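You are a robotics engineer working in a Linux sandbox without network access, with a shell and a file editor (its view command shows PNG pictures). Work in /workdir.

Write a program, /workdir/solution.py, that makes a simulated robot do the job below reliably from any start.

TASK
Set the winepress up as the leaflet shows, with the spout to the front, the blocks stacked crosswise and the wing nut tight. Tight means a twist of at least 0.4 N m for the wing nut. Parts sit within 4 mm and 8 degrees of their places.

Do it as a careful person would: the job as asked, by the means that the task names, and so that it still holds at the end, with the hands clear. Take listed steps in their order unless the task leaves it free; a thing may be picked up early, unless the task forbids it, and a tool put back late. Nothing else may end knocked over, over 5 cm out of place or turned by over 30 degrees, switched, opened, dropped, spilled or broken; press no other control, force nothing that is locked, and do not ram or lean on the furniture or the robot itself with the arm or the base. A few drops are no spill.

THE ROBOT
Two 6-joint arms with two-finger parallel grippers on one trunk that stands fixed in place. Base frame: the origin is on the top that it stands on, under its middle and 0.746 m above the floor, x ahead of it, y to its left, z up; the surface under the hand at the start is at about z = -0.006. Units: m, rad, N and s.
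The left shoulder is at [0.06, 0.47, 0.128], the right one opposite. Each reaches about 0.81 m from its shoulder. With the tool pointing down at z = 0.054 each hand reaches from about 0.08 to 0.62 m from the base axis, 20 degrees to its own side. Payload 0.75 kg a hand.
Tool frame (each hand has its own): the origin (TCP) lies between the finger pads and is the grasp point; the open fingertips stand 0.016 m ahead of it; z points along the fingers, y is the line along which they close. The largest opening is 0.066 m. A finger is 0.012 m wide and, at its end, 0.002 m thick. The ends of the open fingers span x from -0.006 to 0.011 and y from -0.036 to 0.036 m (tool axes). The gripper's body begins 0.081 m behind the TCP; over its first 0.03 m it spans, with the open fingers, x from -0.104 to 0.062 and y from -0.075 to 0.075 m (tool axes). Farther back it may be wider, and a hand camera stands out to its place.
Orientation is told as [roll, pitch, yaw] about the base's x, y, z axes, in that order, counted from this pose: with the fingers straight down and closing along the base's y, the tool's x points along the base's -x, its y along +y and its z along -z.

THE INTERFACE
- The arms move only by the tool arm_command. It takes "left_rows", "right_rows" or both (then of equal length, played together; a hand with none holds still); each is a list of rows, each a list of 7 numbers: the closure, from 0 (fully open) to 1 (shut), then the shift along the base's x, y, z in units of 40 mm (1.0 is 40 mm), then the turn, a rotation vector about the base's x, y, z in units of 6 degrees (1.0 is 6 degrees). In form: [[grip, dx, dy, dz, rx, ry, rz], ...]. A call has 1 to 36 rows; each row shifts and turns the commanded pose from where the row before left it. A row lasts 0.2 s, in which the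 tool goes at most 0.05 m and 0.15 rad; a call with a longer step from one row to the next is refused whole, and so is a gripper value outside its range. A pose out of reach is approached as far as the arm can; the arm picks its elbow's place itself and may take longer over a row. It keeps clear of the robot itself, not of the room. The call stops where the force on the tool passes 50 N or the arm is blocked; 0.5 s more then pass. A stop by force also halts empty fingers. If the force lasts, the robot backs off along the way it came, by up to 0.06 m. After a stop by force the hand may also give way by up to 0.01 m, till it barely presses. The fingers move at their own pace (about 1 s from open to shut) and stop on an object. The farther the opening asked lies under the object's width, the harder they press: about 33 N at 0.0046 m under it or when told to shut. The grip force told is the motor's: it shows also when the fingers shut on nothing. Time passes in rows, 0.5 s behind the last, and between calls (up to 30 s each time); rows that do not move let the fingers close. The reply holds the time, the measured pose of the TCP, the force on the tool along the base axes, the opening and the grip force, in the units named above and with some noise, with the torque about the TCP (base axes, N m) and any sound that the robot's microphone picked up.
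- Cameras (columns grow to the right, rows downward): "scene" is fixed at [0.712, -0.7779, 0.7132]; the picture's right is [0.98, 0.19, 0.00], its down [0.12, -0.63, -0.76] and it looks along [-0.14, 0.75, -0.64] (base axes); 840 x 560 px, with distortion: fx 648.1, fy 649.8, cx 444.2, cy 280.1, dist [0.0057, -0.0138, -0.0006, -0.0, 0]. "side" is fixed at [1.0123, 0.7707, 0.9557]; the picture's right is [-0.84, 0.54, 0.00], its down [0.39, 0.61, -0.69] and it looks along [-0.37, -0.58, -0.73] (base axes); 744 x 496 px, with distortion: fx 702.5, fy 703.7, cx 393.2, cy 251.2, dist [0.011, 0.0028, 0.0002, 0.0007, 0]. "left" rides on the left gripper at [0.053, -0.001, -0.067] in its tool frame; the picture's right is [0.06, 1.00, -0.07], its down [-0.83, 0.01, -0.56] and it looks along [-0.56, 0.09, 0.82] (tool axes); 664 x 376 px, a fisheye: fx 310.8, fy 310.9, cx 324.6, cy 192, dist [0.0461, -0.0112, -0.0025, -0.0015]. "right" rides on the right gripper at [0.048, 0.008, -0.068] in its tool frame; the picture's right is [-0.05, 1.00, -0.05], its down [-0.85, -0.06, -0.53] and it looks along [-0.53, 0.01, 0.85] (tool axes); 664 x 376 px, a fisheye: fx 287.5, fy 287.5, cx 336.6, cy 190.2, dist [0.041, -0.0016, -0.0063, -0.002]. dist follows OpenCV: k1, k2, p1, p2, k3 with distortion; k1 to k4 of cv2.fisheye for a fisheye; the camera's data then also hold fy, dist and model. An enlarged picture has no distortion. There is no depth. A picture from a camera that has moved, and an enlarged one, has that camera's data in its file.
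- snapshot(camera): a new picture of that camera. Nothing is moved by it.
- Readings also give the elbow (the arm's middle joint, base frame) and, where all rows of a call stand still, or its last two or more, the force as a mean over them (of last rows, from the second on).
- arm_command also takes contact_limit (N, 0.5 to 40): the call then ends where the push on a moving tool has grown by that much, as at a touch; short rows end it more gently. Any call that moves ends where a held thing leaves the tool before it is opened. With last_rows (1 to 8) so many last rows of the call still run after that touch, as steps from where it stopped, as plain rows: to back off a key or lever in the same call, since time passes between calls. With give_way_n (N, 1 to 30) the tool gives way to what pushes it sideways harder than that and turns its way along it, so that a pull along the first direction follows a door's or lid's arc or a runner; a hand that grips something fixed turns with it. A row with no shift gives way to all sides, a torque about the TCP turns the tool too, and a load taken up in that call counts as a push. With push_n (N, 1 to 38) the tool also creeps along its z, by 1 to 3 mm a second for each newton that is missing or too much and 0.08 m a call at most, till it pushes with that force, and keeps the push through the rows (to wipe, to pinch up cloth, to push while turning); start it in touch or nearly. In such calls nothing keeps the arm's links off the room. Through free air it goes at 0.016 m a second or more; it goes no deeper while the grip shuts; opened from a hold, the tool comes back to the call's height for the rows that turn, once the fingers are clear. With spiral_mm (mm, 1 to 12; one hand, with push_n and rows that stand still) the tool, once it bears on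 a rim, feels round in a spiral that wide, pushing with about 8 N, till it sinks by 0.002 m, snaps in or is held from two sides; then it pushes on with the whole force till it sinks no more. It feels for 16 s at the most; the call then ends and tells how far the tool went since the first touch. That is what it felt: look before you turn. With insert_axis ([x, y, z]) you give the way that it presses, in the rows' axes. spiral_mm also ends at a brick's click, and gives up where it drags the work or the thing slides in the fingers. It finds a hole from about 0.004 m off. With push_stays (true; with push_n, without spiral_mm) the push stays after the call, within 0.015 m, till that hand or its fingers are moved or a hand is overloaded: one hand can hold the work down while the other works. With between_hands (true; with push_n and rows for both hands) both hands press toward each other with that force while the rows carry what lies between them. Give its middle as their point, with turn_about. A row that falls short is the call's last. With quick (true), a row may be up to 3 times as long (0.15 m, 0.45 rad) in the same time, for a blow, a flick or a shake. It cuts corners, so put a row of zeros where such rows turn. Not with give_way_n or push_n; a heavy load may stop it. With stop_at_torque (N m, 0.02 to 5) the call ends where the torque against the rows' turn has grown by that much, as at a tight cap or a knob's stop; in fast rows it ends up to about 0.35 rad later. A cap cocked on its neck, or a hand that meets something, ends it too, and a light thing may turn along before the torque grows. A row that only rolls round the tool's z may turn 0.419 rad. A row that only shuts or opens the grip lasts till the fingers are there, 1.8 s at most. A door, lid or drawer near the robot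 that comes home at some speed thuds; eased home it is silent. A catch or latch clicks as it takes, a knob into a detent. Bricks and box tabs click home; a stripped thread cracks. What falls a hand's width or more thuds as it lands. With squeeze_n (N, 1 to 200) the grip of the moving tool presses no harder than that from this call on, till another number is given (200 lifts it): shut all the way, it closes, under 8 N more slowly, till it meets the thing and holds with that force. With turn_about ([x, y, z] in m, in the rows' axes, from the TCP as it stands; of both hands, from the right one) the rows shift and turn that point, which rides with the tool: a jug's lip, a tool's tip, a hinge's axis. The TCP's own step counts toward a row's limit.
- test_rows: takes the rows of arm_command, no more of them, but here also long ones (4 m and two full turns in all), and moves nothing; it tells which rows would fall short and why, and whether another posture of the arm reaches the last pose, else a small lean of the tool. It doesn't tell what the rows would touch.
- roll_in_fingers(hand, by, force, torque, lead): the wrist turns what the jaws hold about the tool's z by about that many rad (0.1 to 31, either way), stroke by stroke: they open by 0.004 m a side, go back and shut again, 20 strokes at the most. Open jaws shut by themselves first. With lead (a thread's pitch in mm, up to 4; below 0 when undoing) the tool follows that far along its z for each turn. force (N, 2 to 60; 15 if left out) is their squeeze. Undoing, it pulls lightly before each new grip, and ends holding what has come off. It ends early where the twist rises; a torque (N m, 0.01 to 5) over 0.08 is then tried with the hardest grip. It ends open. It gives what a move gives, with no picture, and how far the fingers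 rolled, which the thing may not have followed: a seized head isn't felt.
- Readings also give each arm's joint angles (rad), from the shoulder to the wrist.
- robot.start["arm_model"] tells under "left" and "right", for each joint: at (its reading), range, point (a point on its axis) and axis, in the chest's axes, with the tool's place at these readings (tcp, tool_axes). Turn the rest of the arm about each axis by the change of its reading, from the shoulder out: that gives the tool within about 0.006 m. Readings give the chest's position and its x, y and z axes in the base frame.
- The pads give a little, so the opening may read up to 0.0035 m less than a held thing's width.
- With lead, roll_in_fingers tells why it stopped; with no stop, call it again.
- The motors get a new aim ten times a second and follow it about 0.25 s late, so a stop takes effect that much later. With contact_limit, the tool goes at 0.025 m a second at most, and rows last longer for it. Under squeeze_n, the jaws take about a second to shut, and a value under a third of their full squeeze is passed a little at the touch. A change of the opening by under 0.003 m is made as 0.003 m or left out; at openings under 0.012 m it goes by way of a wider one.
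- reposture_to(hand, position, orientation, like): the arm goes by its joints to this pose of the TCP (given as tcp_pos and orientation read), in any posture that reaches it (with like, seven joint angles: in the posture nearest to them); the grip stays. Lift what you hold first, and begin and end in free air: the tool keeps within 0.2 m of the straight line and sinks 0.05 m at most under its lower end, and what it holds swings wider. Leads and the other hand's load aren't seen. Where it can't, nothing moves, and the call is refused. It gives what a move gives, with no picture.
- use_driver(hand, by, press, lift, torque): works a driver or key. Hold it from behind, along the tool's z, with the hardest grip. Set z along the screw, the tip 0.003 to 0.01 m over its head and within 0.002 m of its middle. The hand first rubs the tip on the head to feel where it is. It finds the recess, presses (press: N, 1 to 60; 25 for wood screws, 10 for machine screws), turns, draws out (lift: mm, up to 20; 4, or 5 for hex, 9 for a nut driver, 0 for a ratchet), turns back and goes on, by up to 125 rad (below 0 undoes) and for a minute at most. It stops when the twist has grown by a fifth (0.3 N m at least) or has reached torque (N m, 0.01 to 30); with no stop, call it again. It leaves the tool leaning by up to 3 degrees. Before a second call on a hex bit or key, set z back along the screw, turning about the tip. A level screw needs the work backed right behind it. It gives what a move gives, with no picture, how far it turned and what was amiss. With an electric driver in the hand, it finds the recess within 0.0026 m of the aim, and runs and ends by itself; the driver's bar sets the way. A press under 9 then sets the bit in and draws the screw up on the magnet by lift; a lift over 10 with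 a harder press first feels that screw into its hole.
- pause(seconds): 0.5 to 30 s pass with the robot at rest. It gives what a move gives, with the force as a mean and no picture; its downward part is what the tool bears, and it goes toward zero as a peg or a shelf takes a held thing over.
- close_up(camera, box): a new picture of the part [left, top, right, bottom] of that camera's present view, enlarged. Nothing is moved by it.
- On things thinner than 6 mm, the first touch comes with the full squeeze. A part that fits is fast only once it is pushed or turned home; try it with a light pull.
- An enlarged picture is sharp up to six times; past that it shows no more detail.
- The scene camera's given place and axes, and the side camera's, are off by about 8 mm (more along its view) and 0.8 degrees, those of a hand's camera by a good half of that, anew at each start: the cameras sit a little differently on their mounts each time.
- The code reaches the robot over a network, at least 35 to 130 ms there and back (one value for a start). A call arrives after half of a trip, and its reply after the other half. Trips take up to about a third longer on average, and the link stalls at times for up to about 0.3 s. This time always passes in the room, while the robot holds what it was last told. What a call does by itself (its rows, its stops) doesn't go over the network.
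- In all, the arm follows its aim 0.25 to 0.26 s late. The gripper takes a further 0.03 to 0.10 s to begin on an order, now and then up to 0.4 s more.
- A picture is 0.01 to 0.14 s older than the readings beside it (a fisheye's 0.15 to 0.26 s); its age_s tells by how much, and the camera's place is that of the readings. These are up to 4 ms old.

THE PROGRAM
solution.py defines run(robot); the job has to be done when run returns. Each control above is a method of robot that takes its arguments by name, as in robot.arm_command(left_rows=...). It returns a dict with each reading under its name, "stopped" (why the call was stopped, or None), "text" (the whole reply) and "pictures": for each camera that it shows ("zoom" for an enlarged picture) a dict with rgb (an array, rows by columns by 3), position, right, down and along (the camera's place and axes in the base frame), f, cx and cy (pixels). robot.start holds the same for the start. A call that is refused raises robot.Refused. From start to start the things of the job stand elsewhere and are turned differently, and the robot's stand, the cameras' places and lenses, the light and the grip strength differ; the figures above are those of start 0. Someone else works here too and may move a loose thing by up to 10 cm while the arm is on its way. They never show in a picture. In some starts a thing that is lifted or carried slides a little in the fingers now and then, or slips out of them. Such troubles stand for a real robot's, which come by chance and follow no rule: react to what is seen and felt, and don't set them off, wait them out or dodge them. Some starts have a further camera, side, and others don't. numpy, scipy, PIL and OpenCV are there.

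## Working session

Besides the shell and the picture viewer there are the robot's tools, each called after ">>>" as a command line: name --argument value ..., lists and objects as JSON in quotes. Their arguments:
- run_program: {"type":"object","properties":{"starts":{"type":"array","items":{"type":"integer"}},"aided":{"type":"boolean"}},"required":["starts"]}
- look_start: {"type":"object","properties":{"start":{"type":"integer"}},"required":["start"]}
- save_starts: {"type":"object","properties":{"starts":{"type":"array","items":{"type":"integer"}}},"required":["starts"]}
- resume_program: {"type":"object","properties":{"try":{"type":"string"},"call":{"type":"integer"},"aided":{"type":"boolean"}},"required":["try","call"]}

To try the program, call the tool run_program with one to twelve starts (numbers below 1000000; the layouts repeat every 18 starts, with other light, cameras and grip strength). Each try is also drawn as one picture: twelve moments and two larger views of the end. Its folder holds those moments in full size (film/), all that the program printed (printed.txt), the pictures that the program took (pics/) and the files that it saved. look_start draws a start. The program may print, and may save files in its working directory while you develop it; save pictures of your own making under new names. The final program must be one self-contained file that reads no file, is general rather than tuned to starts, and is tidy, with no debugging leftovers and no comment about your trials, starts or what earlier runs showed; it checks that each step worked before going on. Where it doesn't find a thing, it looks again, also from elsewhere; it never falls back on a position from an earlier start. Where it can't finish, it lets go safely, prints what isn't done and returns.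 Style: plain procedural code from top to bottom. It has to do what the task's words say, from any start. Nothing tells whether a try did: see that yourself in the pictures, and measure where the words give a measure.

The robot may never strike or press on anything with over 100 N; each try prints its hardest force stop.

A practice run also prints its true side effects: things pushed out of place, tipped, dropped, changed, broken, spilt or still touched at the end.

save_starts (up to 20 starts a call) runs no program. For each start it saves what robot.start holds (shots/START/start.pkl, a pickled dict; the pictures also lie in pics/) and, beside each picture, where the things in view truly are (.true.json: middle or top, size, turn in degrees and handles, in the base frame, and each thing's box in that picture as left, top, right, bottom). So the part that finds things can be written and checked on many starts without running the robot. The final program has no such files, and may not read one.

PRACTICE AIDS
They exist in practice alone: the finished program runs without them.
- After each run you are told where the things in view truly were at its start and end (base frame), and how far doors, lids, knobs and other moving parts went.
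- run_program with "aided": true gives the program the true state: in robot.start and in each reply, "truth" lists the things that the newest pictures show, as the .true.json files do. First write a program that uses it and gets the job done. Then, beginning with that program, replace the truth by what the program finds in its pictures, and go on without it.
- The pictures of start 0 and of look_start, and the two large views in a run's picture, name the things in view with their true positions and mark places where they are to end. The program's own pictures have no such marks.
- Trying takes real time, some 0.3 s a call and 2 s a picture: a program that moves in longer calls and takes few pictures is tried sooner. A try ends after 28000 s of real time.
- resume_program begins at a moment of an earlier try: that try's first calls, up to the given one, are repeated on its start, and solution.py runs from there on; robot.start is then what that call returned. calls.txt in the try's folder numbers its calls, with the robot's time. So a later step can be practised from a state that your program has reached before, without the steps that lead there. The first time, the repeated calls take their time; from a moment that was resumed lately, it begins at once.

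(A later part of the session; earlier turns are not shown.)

```bash
cd /workdir && cat src/c_vision.py
```

```text
# ---------------------------------------------------------------- pictures

def eye(camera):
    return f"camera {camera}" if camera in HANDS else camera


def project(lens, points):
    """Pixels of points that are given in the camera's axes."""
    k = lens.get("dist", np.zeros(5))
    if lens.get("model") == "fisheye":
        off_axis = np.hypot(points[..., :1], points[..., 1:2]) + 1e-9
        angle = np.arctan2(off_axis, points[..., 2:])
        square = np.minimum(angle * angle, 2)
        flat = points[..., :2] * (angle * (1 + square * (k[0] + square * (k[1] + square * (k[2] + square * k[3])))) / off_axis)
    else:
        flat = points[..., :2] / np.maximum(points[..., 2:], 1e-3)
        square = np.minimum(flat[..., :1] ** 2 + flat[..., 1:] ** 2, 2)
        flat = flat * (1 + square * (k[0] + square * (k[1] + square * k[4])) + 2 * flat @ [[k[3]], [k[2]]]) + square * [k[3], k[2]]
    return flat * [lens["f"], lens.get("fy", lens["f"])] + [lens["cx"], lens["cy"]]


def in_picture(lens, pixels, margin=3):
    height, width = lens["rgb"].shape[:2]
    inside = (pixels > margin).all(-1) & (pixels < [width - 1 - margin, height - 1 - margin]).all(-1)
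    return inside & (norm(pixels - [lens["cx"], lens["cy"]]) < width * 0.47) if lens.get("model") == "fisheye" else inside


def picture(camera, centre=None, radius=None):
    """A new picture: the whole view, or enlarged around a point. None if the point is out of view."""
    if centre is None:
        return prepared(state["robot"].snapshot(camera=camera)["pictures"][camera], camera)
    lens, point = state["lenses"][camera], apply(inverse(place(eye(camera))), centre)
    middle, size = project(lens, point), np.array(lens["rgb"].shape[1::-1])
    if point[2] < 0.02 or not in_picture(lens, middle):
        return None
    half = np.clip(lens["f"] * radius / norm(point), 40, 160)
    corners = np.r_[np.maximum(middle - half, 0), np.minimum(middle + half, size)]
    return prepared(state["robot"].close_up(camera=camera, box=[int(c) for c in corners])["pictures"]["zoom"], camera)


def prepared(shot, camera):
    """Adds a picture's Lab colours, their slopes, and the edges' directions as vectors of the doubled angle."""
    colours = cv2.cvtColor(shot["rgb"].astype(np.float32) / 255, cv2.COLOR_RGB2Lab)
    smooth = cv2.GaussianBlur(colours * np.float32([1, 1.5, 1.5]), (0, 0), 0.7)
    across, down = cv2.Sobel(smooth, -1, 1, 0) / 8, cv2.Sobel(smooth, -1, 0, 1) / 8
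    tensor = np.dstack([(across ** 2 - down ** 2).sum(2), 2 * (across * down).sum(2), (across ** 2 + down ** 2).sum(2)])
    tensor = cv2.GaussianBlur(tensor, (0, 0), 0.8)
    grain = float(np.clip(3 * np.median(tensor[::4, ::4, 2]), 1.5, 6))
    return dict(shot, camera=camera, reply=state["reply"], across=across, down=down, grain=grain,
                directions=tensor[..., :2] / (cv2.dilate(tensor[..., 2], np.ones((3, 3))) + 2 * grain)[..., None])


def sample(image, pixels):
    return cv2.remap(image, pixels.astype(np.float32), None, cv2.INTER_LINEAR)


def edge_pixels(view, points, along):
    """Pixels of edge samples, and the edges' normals in the picture."""
    pixels = project(view, points)
    return pixels, unit(project(view, points + 1e-4 * along) - pixels)[..., ::-1] * [-1, 1]


def doubled(normals):
    return np.stack([normals[..., 0] ** 2 - normals[..., 1] ** 2, 2 * normals[..., 0] * normals[..., 1]], -1)


def screens(camera):
    """All that can hide something from a camera, in its axes: triangles by thing, and the balls of the arms."""
    back = inverse(place(eye(camera)))
    names = known(THINGS[1:]) + fingers("left") + fingers("right")
    faces = [apply(back @ place(name), SHAPES[kind(name)]["faces"] * factors(name)) for name in names]
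    arms = [body(hand, read_joints(hand), reading(hand, "finger_gap")) for hand in HANDS if hand != camera]
    return faces, apply(back, np.concatenate([arm[0] for arm in arms])), np.concatenate([arm[1] for arm in arms])


def behind_faces(points, faces):
    normals = np.cross(faces[:, 1] - faces[:, 0], faces[:, 2] - faces[:, 0])
    depths = (normals * faces[:, 0]).sum(1)
    faces, normals, depths = faces[depths < 0], normals[depths < 0], depths[depths < 0]
    covered = (points - 0.0012 * unit(points)) @ normals.T < depths
    for corner in range(3):
        covered &= points @ np.cross(faces[:, corner - 1], faces[:, corner]).T < 0
    return covered.any(1)


def hidden(points, screen):
    meshes, centres, radii = screen
    rays = unit(points)
    ahead = np.clip(rays @ centres.T, 0, norm(points)[:, None])
    result = (norm(centres) ** 2 - 2 * ahead * (rays @ centres.T) + ahead ** 2 < radii ** 2).any(1)
    for faces in meshes:
        middle = faces.mean((0, 1))
        near = ~result & (norm(np.cross(rays, middle)) < norm(faces - middle).max())
        if near.any():
            result[near] = behind_faces(points[near], faces)
    return result


def facing(model, points, viewpoint):
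    """Weights of a shape's edge samples: whole on its outline, less on its creases, none where they face away."""
    toward = viewpoint - points
    a, b = (toward * model["face_a"]).sum(1) > 0, (toward * model["face_b"]).sum(1) > 0
    return np.where(a != b, 1.0, 0.6 * (a & model["sharp"]))


def visible_edges(view, names):
    """Samples of the edges that should show, a few pixels apart: points, directions, weights and owners."""
    back, screen, found = inverse(place(eye(view["camera"]))), screens(view["camera"]), []
    for owner, name in enumerate(names):
        model, pose = SHAPES[kind(name)], back @ place(name)
        weights = facing(model, model["points"] * factors(name), inverse(pose)[:3, 3])
        chosen = np.argsort(-weights, kind="stable")[:np.count_nonzero(weights)]
        points = apply(pose, model["points"] * factors(name))
        chosen = chosen[(points[chosen, 2] > 0.015) & in_picture(view, project(view, points[chosen]))]
        cells = (project(view, points[chosen]) // 2.5) @ [1, 4096]
        chosen = np.sort(chosen[np.unique(cells, return_index=True)[1]])
        chosen = chosen[::len(chosen) // 400 + 1]
        chosen = chosen[~hidden(points[chosen], screen)]
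        found.append((points[chosen], model["along"][chosen] @ pose[:3, :3].T, weights[chosen], np.full(len(chosen), owner)))
    return [np.concatenate(column) for column in zip(*found)]


# ---------------------------------------------------------------- fitting the belief to a picture

GOOD_MATCH = 0.33


def linearised(view, names, root):
    """The visible edges, with how they move in the camera's axes along each column of a root of the covariance."""
    points, along, weights, owners = visible_edges(view, names)
    camera, camera_moves = place(eye(view["camera"])), influence(eye(view["camera"]))
    moves = np.zeros((len(points), 3, root.shape[1]))
    for owner in np.unique(owners):
        name, world = names[owner], apply(camera, points[owners == owner])
        pose, motion = place(name), (influence(name) - camera_moves) @ root
        growth = root[entry("size")][SHAPES[kind(name)]["size"]] / factors(name)[:, None]
        shifts = motion[:3] - np.cross(np.eye(3), world[:, None]) @ motion[3:] + (pose[:3, :3] * apply(inverse(pose), world)[:, None]) @ growth
        moves[owners == owner] = camera[:3, :3].T @ shifts
    slack = np.hypot(0.7, 0.0003 * view["f"] / norm(points))
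    return {"points": points, "along": along, "weights": weights, "owners": owners, "moves": moves, "slack": slack}


def slopes(view, edges, points):
    """Pixels, normals, and how far each edge sample goes along its normal for each of the fit's numbers."""
    pixels, normals = edge_pixels(view, points, edges["along"])
    by_axis = ((project(view, points[:, None] + 1e-5 * np.eye(3)) - pixels[:, None]) * normals[:, None]).sum(2) / 1e-5
    return pixels, normals, (by_axis[:, None] @ edges["moves"])[:, 0]


def nearest_edges(view, pixels, normals, spread):
    """For each sample the offset along its normal to the likeliest edge in the picture, and the trust in it."""
    reach = int(min(2 * spread.max(), 14)) + 2
    steps = np.arange(-reach, reach + 1.0)
    line = pixels[:, None] + steps[:, None] * normals[:, None]
    aside = 1.2 * normals[:, None, ::-1] * [1, -1]
    across, down = [(sample(view[key], line - aside) + sample(view[key], line + aside)) / 2 for key in ("across", "down")]
    nx, ny = normals.T[:, :, None, None].astype(np.float32)
    strength, askew = norm(across * nx + down * ny), norm(across * ny - down * nx)[:, 1:-1]
    before, middle, after = strength[:, :-2], strength[:, 1:-1], strength[:, 2:]
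    peak = (middle > before) & (middle >= after)
    offsets = steps[1:-1] + peak * 0.5 * (before - after) / np.minimum(before - 2 * middle + after, -1e-6)
    trust = peak * middle ** 2 / (middle ** 2 + 6 * askew ** 2 + view["grain"]) * np.exp(-0.5 * (offsets / spread[:, None]) ** 2)
    best = np.arange(len(pixels)), (trust * np.minimum(middle + 2, 12) ** 0.5).argmax(1)
    return offsets[best], trust[best]


def unclaimed(pixels, normals, offsets):
    """False where the edge that a sample found lies nearer to another, parallel edge of the model."""
    found = pixels + offsets[:, None] * normals
    near = cKDTree(pixels).query(found, 6)[1]
    parallel = np.abs((normals[near] * normals[:, None]).sum(2)) > 0.9
    nearer = np.abs((normals[near] * (found[:, None] - pixels[near])).sum(2)) < np.abs(offsets)[:, None] - 0.3
    apart = np.abs((normals[near] * (pixels[:, None] - pixels[near])).sum(2)) > 1.2
    return ~(parallel & nearer & apart & (norm(found[:, None] - pixels[near]) < 14)).any(1)


def guesses(view, edges):
    """A few distinct starting points for a fit, from a random search that narrows down on the picture's edges."""
    _, normals, rows = slopes(view, edges, edges["points"])
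    _, sizes, axes = np.linalg.svd(rows * np.sqrt(edges["weights"] / edges["weights"].sum())[:, None], full_matrices=False)
    count, starts = min(np.count_nonzero(sizes > 1.2), 7), [np.zeros(rows.shape[1])]
    if count == 0:
        return starts
    sizes, axes, few = sizes[:count], axes[:count], slice(None, None, len(rows) // 160 + 1)
    moves = (edges["moves"][few] @ axes.T).reshape(-1, count).T
    wanted = (doubled(normals[few]) * edges["weights"][few, None]).ravel() / edges["weights"][few].sum()
    random = np.random.default_rng(0)
    tries = random.normal(size=(int(np.clip(60 * np.prod(np.maximum(sizes / 2, 1)), 300, 5000)), count)) * 1.2 * sizes / (sizes + 2)
    for blur in (4.0, 2.0, 1.0):
        field = cv2.GaussianBlur(view["directions"], (0, 0), blur)
        pixels = project(view, edges["points"][few] + (tries @ moves).reshape(len(tries), -1, 3))
        scores = sample(field, pixels).reshape(len(tries), -1) @ wanted * np.hypot(1, blur) - 0.004 * (tries ** 2).sum(1)
        ranked, best = tries[np.argsort(-scores)], []
        while len(ranked) and len(best) < 12:
            best.append(ranked[0])
            ranked = ranked[norm((ranked - ranked[0]) * sizes) > blur + 1]
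        tries = np.r_[best, np.repeat(best, 60, 0) + random.normal(size=(60 * len(best), count)) * np.minimum(0.5 * blur / sizes, 0.8)]
    return starts + [guess @ axes for guess in best[:3]]


def refined(view, edges, centre, guess, spreads):
    """Robust least squares from a guess. Gives the score, the numbers, the trust by sample and the information."""
    totals = np.bincount(edges["owners"], edges["weights"])
    share = edges["weights"] * 8 / np.maximum(totals, 60)[edges["owners"]] / edges["slack"] ** 2
    for spread in spreads:
        pixels, normals, rows = slopes(view, edges, edges["points"] + edges["moves"] @ (guess - centre))
        offsets, trust = nearest_edges(view, pixels, normals, np.hypot(spread, edges["slack"]))
        trust = trust * unclaimed(pixels, normals, offsets)
        weighted = rows.T * (share * trust)
        information = weighted @ rows + np.eye(len(guess))
        guess = guess + np.linalg.solve(information, weighted @ offsets - guess)
    return trust @ edges["weights"] / edges["weights"].sum() - 0.003 * guess @ guess, guess, trust, information


def agreement(view, name, pose, spread):
    """How much of a thing's visible edges would lie within about so many metres of the picture's, if it had this pose."""
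    believed, state["belief"] = state["belief"], {**state["belief"], name: pose}
    points, along, weights, _ = visible_edges(view, [name])
    state["belief"] = believed
    if len(points) == 0:
        return 0.0
    return nearest_edges(view, *edge_pixels(view, points, along), spread * view["f"] / norm(points))[1] @ weights / (weights.sum() + 4)


def covariance_root(view, names):
    """Columns that span the doubt about how these things lie relative to the camera."""
    rows = [influence(name) - influence(eye(view["camera"])) for name in names]
    rows = np.vstack(rows + [np.eye(len(state["doubt"]))[entry("size")]])
    sizes, axes = np.linalg.eigh(rows @ state["doubt"] @ rows.T)
    return state["doubt"] @ rows.T @ axes[:, sizes > 1e-12] / np.sqrt(sizes[sizes > 1e-12])


def fit(view, names, good=GOOD_MATCH):
    """Fits things to a picture together and learns from those that match. Gives the match of each one that shows."""
    _, _, weights, owners = visible_edges(view, names)
    names = [name for owner, name in enumerate(names) if weights[owners == owner].sum() > 18]
    prior, match = state["belief"], {}
    if not names:
        return match
    root = covariance_root(view, names)
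    edges = linearised(view, names, root)
    starts = guesses(view, edges)
    numbers = max((refined(view, edges, starts[0], start, (4, 3, 2, 1, 0.7)) for start in starts), key=lambda result: result[0])[1]
    while names:
        state["belief"] = corrected(prior, root @ numbers)
        edges = linearised(view, names, root)
        state["belief"] = prior
        if len(edges["points"]) < 12:
            return {**match, **dict.fromkeys(names, 0.0)}
        _, numbers, trust, information = refined(view, edges, numbers, numbers, (1.5, 1, 0.7, 0.7))
        for owner, name in enumerate(names):
            weights = edges["weights"] * (edges["owners"] == owner)
            match[name] = trust @ weights / (weights.sum() + 4)
        if min(match[name] for name in names) >= good:
            state["belief"] = corrected(prior, root @ numbers)
            state["doubt"] = state["doubt"] - root @ (np.eye(len(numbers)) - np.linalg.inv(information)) @ root.T
            break
        names = [name for name in names if match[name] >= good]
    return match
```

```bash
cd /workdir && cat dev/e8.py; cat dev/resume.py; cat dev/hooks.py; cat dev/tight.py
```

```text
def rel():
    picture('scene',middle_of('nut'),.15); T={t['name']:t for t in TRUTH[0]}; s,n=T['winepress stand'],T.get('wing nut',dict(yaw=0)); return n['yaw']-s['yaw'],s['yaw'],s['centre'],s['tilt']
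def _run(robot):
    begin(robot); state['tried']=[]
    try: tighten()
    except Trouble as e: print(e)
    dump('tight',call=CALLS[0]); log('STEP drag',rel())
    h=min(HANDS,key=lambda h:norm(middle_of('stand')-SHOULDER[h])); sg=np.sign(SHOULDER[h][1]); c=place('stand')[:3,3]
    shift=np.array([0,sg*(.47-np.sqrt(.475**2-(c[0]-.06)**2))-c[1],0]); b=bearing(h,c)
    leg=min((90,210,330),key=lambda a:abs(wrapped(heading(place('stand'))+a*DEG-b-np.pi+sg*.3)))
    g=about(Z,leg*DEG)@frame(np.array([.087,0,.009])*scale())@pointing(np.pi,45*DEG)@frame(-PAD)
    WIDTHS['stand']=[.017]; stand_by(other(h),[place('stand')@g]); grasp('stand',h,g); before=tool(h)
    glide(h,frame(shift)@before,.005); d=difference(tool(h),before)*FLAT; release(h,'stand'); log('dragged',rel())
    T=true_poses(TRUTH[0],scale())[0]['stand'][0]; m=frame([*T[:2,3],c[2]],T[:3,:3])@inverse(place('stand'))
    for k in stack(): state['belief'][k]=m@place(k)
    loosen(stack(),[.004,.004,.001,.005,.005,.03]); sees('stand',h,other(h),'scene'); stand_by(other(h),[tool(h)]); sees('stand',other(h),'scene')
    a=min((0,np.pi),key=lambda a:abs(wrapped(heading(place('nut'))+a-bearing(h,middle_of('nut')))))
    grasp('nut',h,frame(.013*scale()*Z)@pointing(a,0)@frame(-PAD)); p0=tool(h); pv=frame(place('nut')[:3,3])
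    for a in [*range(-2,-13,-2),*range(-9,46,3),*range(42,-31,-3)]:
        drive(h,[joints_for(h,pv@about(Z,a*DEG)@inverse(pv)@p0)]); tau=[]
        for _ in range(3): note(robot.pause(seconds=.5)); tau.append(motor_torques(h)[5])
        log('VERT',a,'%.2f'%np.mean(tau),reading(h,'finger_gap'),rel())
    release(h,'nut')
# resume.py RUN DUMP [extra.py ...]: builds solution.py that goes on from a dumped state
import sys,pickle,zlib,base64,os,numpy as np
run,name=sys.argv[1:3]
D=pickle.load(open(f'/workdir/runs/{run}/{name}.pkl','rb')); st=pickle.load(open(f'/workdir/runs/{run}/start.pkl','rb'))
lenses={c:{k:(np.zeros(v.shape,np.uint8) if k=='rgb' else v) for k,v in p.items()} for c,p in st['pictures'].items()}
call=D.get('call') or int(name[1:]); st=dict(st,pictures=lenses)
blob=base64.b85encode(zlib.compress(pickle.dumps((D['state'],st,call,D['truth']))))
open('/workdir/tmp/resume_tail.py','w').write(f'''
import zlib,base64
_S,_ST,_C,_T=pickle.loads(zlib.decompress(base64.b85decode({blob!r})))
_begin=begin
def begin(robot):
    now=robot.start; robot.start=_ST; _begin(robot); state.update(_S); state['reply']=now; CALLS[0]=_C; TRUTH[0]=_T; S0[0]=scale(); pickle.dump(_ST,open('start.pkl','wb'))
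def find_front(): pass
''')
os.system('python3 /workdir/build.py dev/tools.py dev/hooks.py tmp/resume_tail.py '+' '.join(sys.argv[3:])); print('resume at call',call)
import pickle,time,traceback,os
LOGF=open('log.txt','w'); COUNT=[0]; CALLS=[0]; TRUTH=[None]; T0=time.time()
np.set_printoptions(precision=1,suppress=True,linewidth=220)
def log(*a): print(f"c{CALLS[0]} t{state['reply']['time']:.0f}",*a,file=LOGF,flush=True)
def mm(d): return np.r_[d[:3]*1e3,d[3:]/DEG]
def dump(name,**more):
    s={k:v for k,v in state.items() if k not in('robot','lenses','reply','views')}; s['reply']={k:v for k,v in state['reply'].items() if k not in('pictures','truth')}
    pickle.dump(dict(state=s,truth=TRUTH[0],**more),open(name+'.pkl','wb'))
ROWS=open('rows.pkl','wb')
class Spy:
    def __init__(s,r): s.r=r; s.start=r.start; s.Refused=r.Refused; TRUTH[0]=r.start.get('truth')
    def __getattr__(s,n):
        def call(**kw):
            r=getattr(s.r,n)(**kw); CALLS[0]+=1
            if n in('snapshot','close_up'): TRUTH[0]=r.get('truth')
            for k in r:
                if 'sound' in k or 'heard' in k: log('SOUND',r[k])
            if n=='arm_command': pickle.dump((CALLS[0],kw,{k:v for k,v in r.items() if k not in('pictures','truth','text')},{h:held(h) for h in HANDS}),ROWS); ROWS.flush()
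            if r['stopped']: log('STOPPED',r['stopped'])
            return r
        return call
def wrap(name,after=None,before=None):
    f=globals()[name]
    def g(*a,**k):
        if before: before(*a,**k)
        r=f(*a,**k)
        if after: after(r,*a,**k)
        return r
    globals()[name]=g
def _pic(v,*a,**k):
    if v: n=f"p{CALLS[0]:04d}"; cv2.imwrite(n+'.png',v['rgb'][...,::-1]); dump(n,view={k:x for k,x in v.items() if k not in('rgb','reply','across','down','directions')})
wrap('picture',_pic)
def versus(name):
    if not TRUTH[0] or not any(t['name']=='winepress stand' for t in TRUTH[0]): return ''
    T=true_poses(TRUTH[0],S0[0])[0]; c=[k for k in T if kind(k)==kind(name)]
    if not c: return ''
    rel=inverse(place('stand'))@place(name); back=inverse(T['stand'][0]); mid=np.array([v[1] for v in TRUE.values() if v[0]==kind(name)][0])*S0[0]/1e3
    k=min(c,key=lambda k:norm(apply(back@T[k][0],mid)-apply(rel,mid))); t=back@T[k][0]
    return f"| {name} true {apply(t,mid)*1e3-t[:3,:3]@mid*1e3} y{heading(t)/DEG:.0f} t{T[k][1]} err {(apply(rel,mid)-apply(t,mid))*1e3} y{wrapped(heading(rel)-heading(t),np.pi)/DEG:.0f} t{np.arccos(min(rel[2,2],1))/DEG:.0f}"
FOCUS=['stand']; S0=[1]
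wrap('learn',lambda m,v,*a:log('  look',v['camera'],' '.join(f"{k.replace('finger','f').replace(' ','')[:6]}:{x*100:.0f}" for k,x in m.items()),versus(FOCUS[0]) if len(known(['stand',FOCUS[0]]))==2 else ''))
wrap('glide',lambda r,h,p,*a:log('  glide',h,mm(difference(tool(h),p))))
wrap('travel',lambda r,h,p:log('  travel',h,mm(difference(tool(h),p))))
wrap('open_to',lambda r,h,o:o==0 and log('  shut',h,reading(h,'finger_gap')))
def _pick(n,h,g): FOCUS[0]=n; log('PICK',n,h,'at',place(n)[:3,3]*1e3,'grip',apply(g,PAD)*1e3,'tilt %.0f'%(np.arccos(-g[2,2])/DEG),'wall %.0f'%(time.time()-T0))
wrap('pick',before=_pick)
wrap('jumped',lambda r,n,*a:r and log('JUMP',n,mm(difference(r[n],state['belief'][n]))))
wrap('best_turned',lambda r,n,p,v:n in state['belief'] and log('TURN',n,mm(difference(r,p))[5].round()))
wrap('best_plan',lambda r,n,*a:log('PLAN %.1f'%r[0],r[1],n,'goal' if r[4] is not None else r[3] is not None and r[3][:3,3]*1e3))
wrap('weigh',lambda r,h:log(' mass %.3f'%state['mass'][kind(held(h))]))
for _n in ('hold_out','put_on','put_down','let_go','line_up'): wrap(_n,before=lambda *a,_n=_n:log(' '+_n))
wrap('sinks',lambda r,h,g,z:log(' sinks',r,'%.1f'%(z*1e3)))
wrap('sits_well',lambda r,n,g:log('SITS',r,n,mm(difference(place(n),on_stand(g))),versus(n)))
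wrap('fill',before=lambda s:(log('STEP',s),dump('step_'+s,call=CALLS[0])))
_run=run
def run(robot):
    pickle.dump({k:v for k,v in robot.start.items()},open('start.pkl','wb'))
    if robot.start.get('truth') and any(t['name']=='winepress stand' for t in robot.start['truth']): S0[0]=true_poses(robot.start['truth'])[1]
    try: _run(Spy(robot))
    except Exception as e: log('FAILED',traceback.format_exc()); print('FAILED',repr(e))
    log('END wall %.0f'%(time.time()-T0)); dump('end',call=CALLS[0])
def tyaw(n): return [(t['centre'][2],t['yaw'],t['tilt']) for t in TRUTH[0] or [] if t['name']==n]
wrap('follow_nut',lambda r,t,*c:log(' nut turned %.0f of %.0f gap %.2f yaw %.0f standtilt %.2f'%(r/DEG,t/DEG,nut_gap()*1e3,heading(place('nut'))/DEG,np.arccos(min(1,place('stand')[2,2]))/DEG),tyaw('wing nut'),tyaw('winepress stand'),stack_truth()))
wrap('twist_on',lambda r,h,o:log(' twist %.2f'%r,np.round(motor_torques(h),2).tolist(),np.round(o,2).tolist(),reading(h,'torque').tolist(),reading(h,'finger_gap')))
for _n in ('screw_down','tighten'): wrap(_n,before=lambda *a,_n=_n:(log('STEP',_n),dump('step_'+_n,call=CALLS[0])))
DRV=open('drives.pkl','wb')
def _drv(r,h,path): pickle.dump(dict(c=CALLS[0],h=h,path=np.array(path),q=read_joints(h),aim=state['aim'][h],tau=motor_torques(h),held=held(h),w=weight(h),by=[f.name for f in traceback.extract_stack()]),DRV); DRV.flush()
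wrap('drive',_drv)
def stack_truth():
    if not TRUTH[0] or not any(t['name']=='winepress stand' for t in TRUTH[0]): return ''
    T=true_poses(TRUTH[0],S0[0])[0]; S=inverse(T['stand'][0])
    return ' '.join(f"{k[:2]}({(S@p)[0,3]*1e3:.0f},{(S@p)[1,3]*1e3:.0f} y{heading(S@p)/DEG:.0f})" for k,(p,t) in sorted(T.items(),key=lambda a:(round((S@a[1][0])[2,3],2),(S@a[1][0])[:2,3].sum())) if k not in('stand','board') and norm((S@p)[:2,3])<.06)

def print(*a,file=None,flush=False,_p=print):
    _p(*a,file=file,flush=flush)
    if file is None: log('PRINT',*a)
SEEN=[]
def _things(r,*a):
    if not SEEN or not known(['stand']): return log('SURVEY',known(),'wall %.0f'%(time.time()-T0))
    u=[]
    for t in SEEN[::-1]:
        if sum(t['name']==w['name'] for w in u)<{'press block':4,'half moon board':2}.get(t['name'],1) and not any(norm(np.subtract(t['centre'],w['centre']))<.004 for w in u): u.append(t)
    T,s=true_poses(u); S0[0]=s; o=[]; st=place('stand')[:3,3]-T['stand'][0][:3,3]
    for k in known():
        mid=skin(k).mean(0); ms=[m for m in T if kind(m)==kind(k)]
        if ms:
            m=min(ms,key=lambda m:norm(middle_of(k)-apply(T[m][0],mid))); d=(middle_of(k)-apply(T[m][0],mid)-st)*1e3
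            y=wrapped(heading(place(k))-heading(T[m][0]),({'board':180,'leaflet':360}.get(k) or SEARCHES[kind(k)][0])*DEG)/DEG
            if norm(d)>6 or abs(y)>4: o.append(f'{k} {d.round()} y{y:.0f}')
    log('SURVEY missing',[k for k in THINGS if not known([k])],'s %.3f/%.3f'%(scale(),s),(st*1e3).round(),'front %.0f'%(wrapped(heading(place('stand'))-heading(T['stand'][0]))/DEG),*o,'wall %.0f'%(time.time()-T0))
wrap('picture',lambda v,*a:SEEN.extend(TRUTH[0] or []))
for _n in ('survey','find_front','draw_stand_near'): wrap(_n,_things)
wrap('recover',before=lambda:(log('RECOVER'),dump('recover%d'%CALLS[0],call=CALLS[0])))
_loosen=loosen
# tight.py RUN...: per twist step: nut-stand yaw, stand yaw, stand shift, twist reading, wrist roll torque
exec(open('/workdir/dev/off.py').read()); import re
for r in sys.argv[1:]:
    L=open(f'runs/{r}/log.txt').read().split('STEP tighten')[1].split('\n'); print('==',r); ref=None; o=[]
    for l in L:
        if ' shut ' in l: o.append('\n'+l.split()[3])
        if ' twist ' in l:
            c=int(l.split()[0][1:])+1; T={t['name']:t for t in pickle.load(open(f'runs/{r}/p{c:04d}.pkl','rb'))['truth']}
            s,n=T['winepress stand'],T.get('wing nut'); 
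            if not n: continue
            ref=ref or (s,n); tau=eval(l[l.index('['):l.index(']')+1])
            w=lambda a:(a+180)%360-180
            o.append(f"{w(ref[1]['yaw']-ref[0]['yaw']-n['yaw']+s['yaw']):.0f}/{w(ref[0]['yaw']-s['yaw']):.0f}/{norm(np.subtract(s['centre'],ref[0]['centre']))*1e3:.0f}{'t%d'%s['tilt'] if s['tilt'] else ''}:{float(l.split()[3]):.1f},{tau[5]:.2f}".replace('0.','.'))
    print(*o)
```

```bash
cd /workdir && export OMP_NUM_THREADS=1 OPENBLAS_NUM_THREADS=1 && cat > dev/e8.py <<'EOF'
def rel():
    picture('scene',middle_of('nut'),.15); T={t['name']:t for t in TRUTH[0]}; s,n=T['winepress stand'],T.get('wing nut',dict(yaw=0,centre=[0,0,0])); return n['yaw']-s['yaw'],n['centre'][2],s['yaw'],s['centre'],s['tilt'],stack_truth()
def _run(robot):
    begin(robot); state['tried']=[]
    log('STEP drag',rel())
    h='left'; c=place('stand')[:3,3]; shift=np.array([-.03,.22,0])
    g=about(Z,210*DEG)@frame(np.array([.086,0,.010])*scale())@pointing(np.pi,52*DEG)@frame(-PAD)
    stand_by(other(h),[place('stand')@g]); grasp('stand',h,g); before=tool(h); picture(h); picture('scene',tool(h)[:3,3],.08)
    for part in (.25,.5,.75,1):
        glide(h,frame(shift*part)@before,.005); log('drag',mm(difference(tool(h),before)),rel())
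    d=difference(tool(h),before)*FLAT; picture(h); release(h,'stand'); log('dragged',rel())
    T=true_poses(TRUTH[0],scale())[0]['stand'][0]; m=frame([*T[:2,3],c[2]],T[:3,:3])@inverse(place('stand'))
    for k in stack(): state['belief'][k]=m@place(k)
    loosen(stack(),[.004,.004,.001,.005,.005,.03]); sees('stand',h,other(h),'scene'); stand_by(other(h),[tool(h)]); sees('stand',other(h),'scene')
    dump('dragged',call=CALLS[0])
    a=min((0,np.pi),key=lambda a:abs(wrapped(heading(place('nut'))+a-bearing(h,middle_of('nut'))-.7)))
    grasp('nut',h,frame(.013*scale()*Z)@pointing(a,0)@frame(-PAD)); p0=tool(h); pv=frame(place('nut')[:3,3]); y0=rel()[2]
    def at(a):
        drive(h,[joints_for(h,pv@about(Z,a*DEG)@inverse(pv)@p0)]); first=motor_torques(h)[5]; tau=[]
        for _ in range(3): note(robot.pause(seconds=.5)); tau.append(motor_torques(h)[5])
        r=rel(); log('VERT',a,'%.2f %.2f'%(first,np.mean(tau)),reading(h,'finger_gap'),r); return r[2]
    a=0
    while a>-110:
        a-=3
        if abs(at(a)-y0)>8: break
    for b in [*range(a+3,a+46,3),*range(a+42,a-10,-3)]: at(b)
    release(h,'nut'); log('released',rel())
EOF
python3 dev/resume.py 024_start30 step_tighten dev/e8.py && python3 -c "import ast;ast.parse(open('solution.py').read())"
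```

```text
resume at call 787
```

>>> resume_program --try "024_start30" --call 787 --aided true

```text
start 30: the program ran to its end; ended at 1431 s after 37 calls; force stops 0; side effects: none; picture: runs/026_start30/film.png
truly, at the start (base frame, m): winepress stand middle [0.554, -0.023, 0.11], turned -107.0 degrees; juice pan middle [0.403, -0.363, 0.02], turned 12.0 degrees; pulp basket middle [0.451, 0.172, 0.043], turned -88.0 degrees; half moon board middle [0.631, -0.229, 0.021], turned 155.0 degrees; half moon board middle [0.58, -0.422, 0.017], turned -29.0 degrees; press block middle [0.615, 0.153, 0.017], turned 11.0 degrees; press block middle [0.565, 0.229, 0.017], turned 5.0 degrees; press block middle [0.576, 0.267, 0.017], turned 4.0 degrees; press block middle [0.571, 0.322, 0.017], turned 147.0 degrees; pressure plate middle [0.445, 0.368, 0.018], turned 158.0 degrees; wing nut middle [0.641, -0.127, 0.023], turned 120.0 degrees; yellow t-shirt middle [0.382, 0.719, 0.027], its own corners (two of the hem, then the upper outer ends) [[0.46, 0.73, -0.003], [0.389, 0.716, -0.003], [0.325, 0.813, -0.004], [0.442, 0.646, -0.004]], the middle of its top edge [0.297, 0.735, 0.0], 21% lying open; winepress leaflet middle [0.2, -0.045, 0.128], turned 89.0 degrees; winepress work board middle [0.526, -0.003, 0.001], turned 94.0 degrees
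truly, at the end (base frame, m): winepress stand middle [0.463, 0.174, 0.11], turned -113.0 degrees; juice pan middle [0.434, 0.187, 0.053], turned -111.0 degrees; pulp basket middle [0.445, 0.182, 0.079], turned 71.0 degrees; half moon board middle [0.437, 0.16, 0.112], turned -113.0 degrees; half moon board middle [0.456, 0.204, 0.112], turned 67.0 degrees; press block middle [0.427, 0.191, 0.136], turned -113.0 degrees; press block middle [0.465, 0.174, 0.136], turned -112.0 degrees; press block middle [0.44, 0.162, 0.155], turned -23.0 degrees; press block middle [0.455, 0.2, 0.155], turned 158.0 degrees; pressure plate middle [0.446, 0.18, 0.175], turned 60.0 degrees; wing nut middle [0.446, 0.181, 0.202], turned -151.0 degrees; winepress leaflet middle [0.2, -0.045, 0.128], turned 89.0 degrees; winepress work board middle [0.526, -0.002, 0.001], turned 94.0 degrees; yellow t-shirt middle [0.382, 0.719, 0.027], its own corners (two of the hem, then the upper outer ends) [[0.46, 0.73, -0.003], [0.389, 0.716, -0.003], [0.325, 0.813, -0.004], [0.442, 0.646, -0.004]], the middle of its top edge [0.297, 0.735, 0.0], 21% lying open
FAILED Trouble("out of the left arm's reach")
```

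```bash
cd /workdir && cut -c1-230 runs/026_start30/log.txt | grep -v '^ *File\|^    ' | head -60
```

```text
c788 t1377 STEP drag (-38.0, 0.202, -111.0, [0.498, -0.033, 0.11], 0, 'pa(-1,-1 y2) ba(-0,-1 y-176) mo(-1,0 y180) mo(1,-0 y-0) bl(-1,-22 y-0) bl(-1,20 y-0) bl(-21,1 y-90) bl(20,1 y90) pl(1,1 y173) nu(0,0 y-38)')
c790 t1382   travel right [-1.3 -2.5 20.4  1.3 -1.4  0.3]
c791 t1382   look right f-righ:75 f+righ:77 stand:53 pan:50 basket:51 moon1:30 moon2:36 block1:48 block2:35 block3:46 block4:48 plate:52 nut:46 | stand true [ 0. -0.  0.] y-0 t0 err [0. 0. 0.] y0 t0
c792 t1388   travel left [-2.9  4.  -4.6 -0.4  1.2 -0.2]
c793 t1388   look left f-left:67 f+left:66 stand:71 pan:58 basket:47 moon2:40 block1:61 block2:48 block3:63 block4:71 | stand true [ 0. -0.  0.] y-0 t0 err [ 0. -0.  0.] y0 t0
c795 t1392   glide left [-2.   0.6 -2.6  0.2  0.4 -0.5]
c796 t1393   glide left [ 1.6 -0.6  1.9 -0.4 -0.5 -0.1]
c797 t1395   glide left [-0.8  1.6 -0.  -0.1 -0.1  0.3]
c798 t1397   glide left [ 0.5 -0.8  2.2 -0.1 -0.2 -0.4]
c799 t1398   glide left [ 1.4 -1.2  1.3 -0.2 -0.3 -0.1]
c800 t1400   glide left [ 0.3 -0.  -0.3  0.3  0.1  0. ]
c801 t1401   shut left 0.0169
c804 t1405   glide left [-6.4 -9.5  0.5 -0.1  0.1 -1. ]
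c805 t1405 drag [-13.9  45.5   0.5  -0.1   0.1  -1. ] (-38.0, 0.202, -112.0, [0.483, 0.011, 0.11], 0, 'pa(-2,-1 y3) ba(-1,-1 y-176) mo(-1,-0 y180) mo(0,-0 y-0) bl(-1,-22 y-0) bl(-1,20 y1) bl(-21,0 y-89) bl(20,1 y90) pl(1,0 y173) n
c806 t1409   glide left [-8.5 -9.5  1.  -0.2  0.  -1.5]
c807 t1409 drag [-23.5 100.5   1.   -0.2   0.   -1.5] (-37.0, 0.202, -113.0, [0.472, 0.066, 0.11], 0, 'pa(-0,-1 y3) ba(-1,-0 y-175) mo(-0,1 y-180) mo(0,0 y0) bl(-1,-21 y0) bl(-1,20 y1) bl(-21,1 y-89) bl(20,2 y90) pl(1,0 y173) nu(0
c808 t1413   glide left [-5.6 -9.4  1.1 -0.5 -0.2 -2. ]
c809 t1413 drag [-28.1 155.6   1.1  -0.5  -0.2  -2. ] (-38.0, 0.202, -113.0, [0.466, 0.12, 0.11], 0, 'pa(-1,-1 y2) ba(-1,-0 y-176) mo(-1,1 y-180) mo(1,1 y-1) bl(-2,-21 y0) bl(0,21 y0) bl(-21,1 y-90) bl(20,2 y90) pl(1,0 y172) nu(0,
c810 t1417   glide left [-2.8 -9.8  1.4 -0.4 -0.2 -1.4]
c811 t1417 drag [-32.8 210.2   1.4  -0.4  -0.2  -1.4] (-38.0, 0.202, -113.0, [0.463, 0.174, 0.11], 0, 'pa(-1,-1 y2) ba(-0,-1 y-176) mo(-0,1 y-180) mo(0,0 y0) bl(-2,-21 y0) bl(-1,20 y1) bl(-21,1 y-89) bl(20,2 y90) pl(1,0 y173) nu(0
c815 t1422   glide left [ 1.4 -1.   1.8 -0.1 -0.4 -0. ]
c816 t1422 dragged (-38.0, 0.202, -113.0, [0.463, 0.174, 0.11], 0, 'pa(-1,-1 y2) ba(-0,-1 y-176) mo(-1,0 y-180) mo(-0,-0 y0) bl(-2,-21 y0) bl(-1,20 y1) bl(-21,1 y-89) bl(20,2 y90) pl(1,0 y173) nu(0,-0 y-38)')
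c819 t1422   look left f-left:69 f+left:66 stand:67 pan:55 basket:49 moon2:47 block2:56 block3:67 block4:66 plate:66 | stand true [0. 0. 0.] y0 t0 err [-0.  0. -0.] y0 t0
c819 t1422   look right f+righ:67 stand:65 pan:53 basket:61 moon1:54 moon2:60 block1:65 block2:56 block3:49 plate:62 f-left:71 | stand true [0. 0. 0.] y0 t0 err [ 0. -0. -0.] y0 t0
c819 t1422   look scene stand:77 pan:67 basket:65 moon1:55 moon2:55 block1:68 block2:77 block3:63 block4:35 plate:71 nut:74 f+left:80 | stand true [0. 0. 0.] y0 t0 err [ 0.  0. -0.] y0 t0
c820 t1428   travel right [-1.  -0.4 -7.9 -0.1  0.2 -0.1]
c821 t1428   look right f-righ:74 f+righ:59 stand:53 pan:47 basket:48 moon1:26 moon2:34 block1:50 block2:41 block3:51 block4:36 plate:53 nut:52 f-left:63 f+left:46 | stand true [0. 0. 0.] y0 t0 err [ 0. -0.  0.] y0 t0
c823 t1428   look right f-righ:74 f+righ:58 stand:53 pan:46 basket:48 moon1:28 block1:51 block2:41 block3:50 block4:36 plate:53 nut:53 f-left:64 f+left:46 | stand true [0. 0. 0.] y0 t0 err [ 0. -0.  0.] y0 t0
c823 t1428   look scene stand:76 pan:69 basket:67 moon1:54 moon2:58 block1:70 block2:76 block3:64 block4:35 plate:70 nut:76 f+left:79 | stand true [0. 0. 0.] y0 t0 err [-0.  0.  0.] y0 t0
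c824 t1431 FAILED Traceback (most recent call last):
<run_path>.Trouble: out of the left arm's reach

c824 t1431 PRINT FAILED Trouble("out of the left arm's reach")
c824 t1431 END wall 161
```

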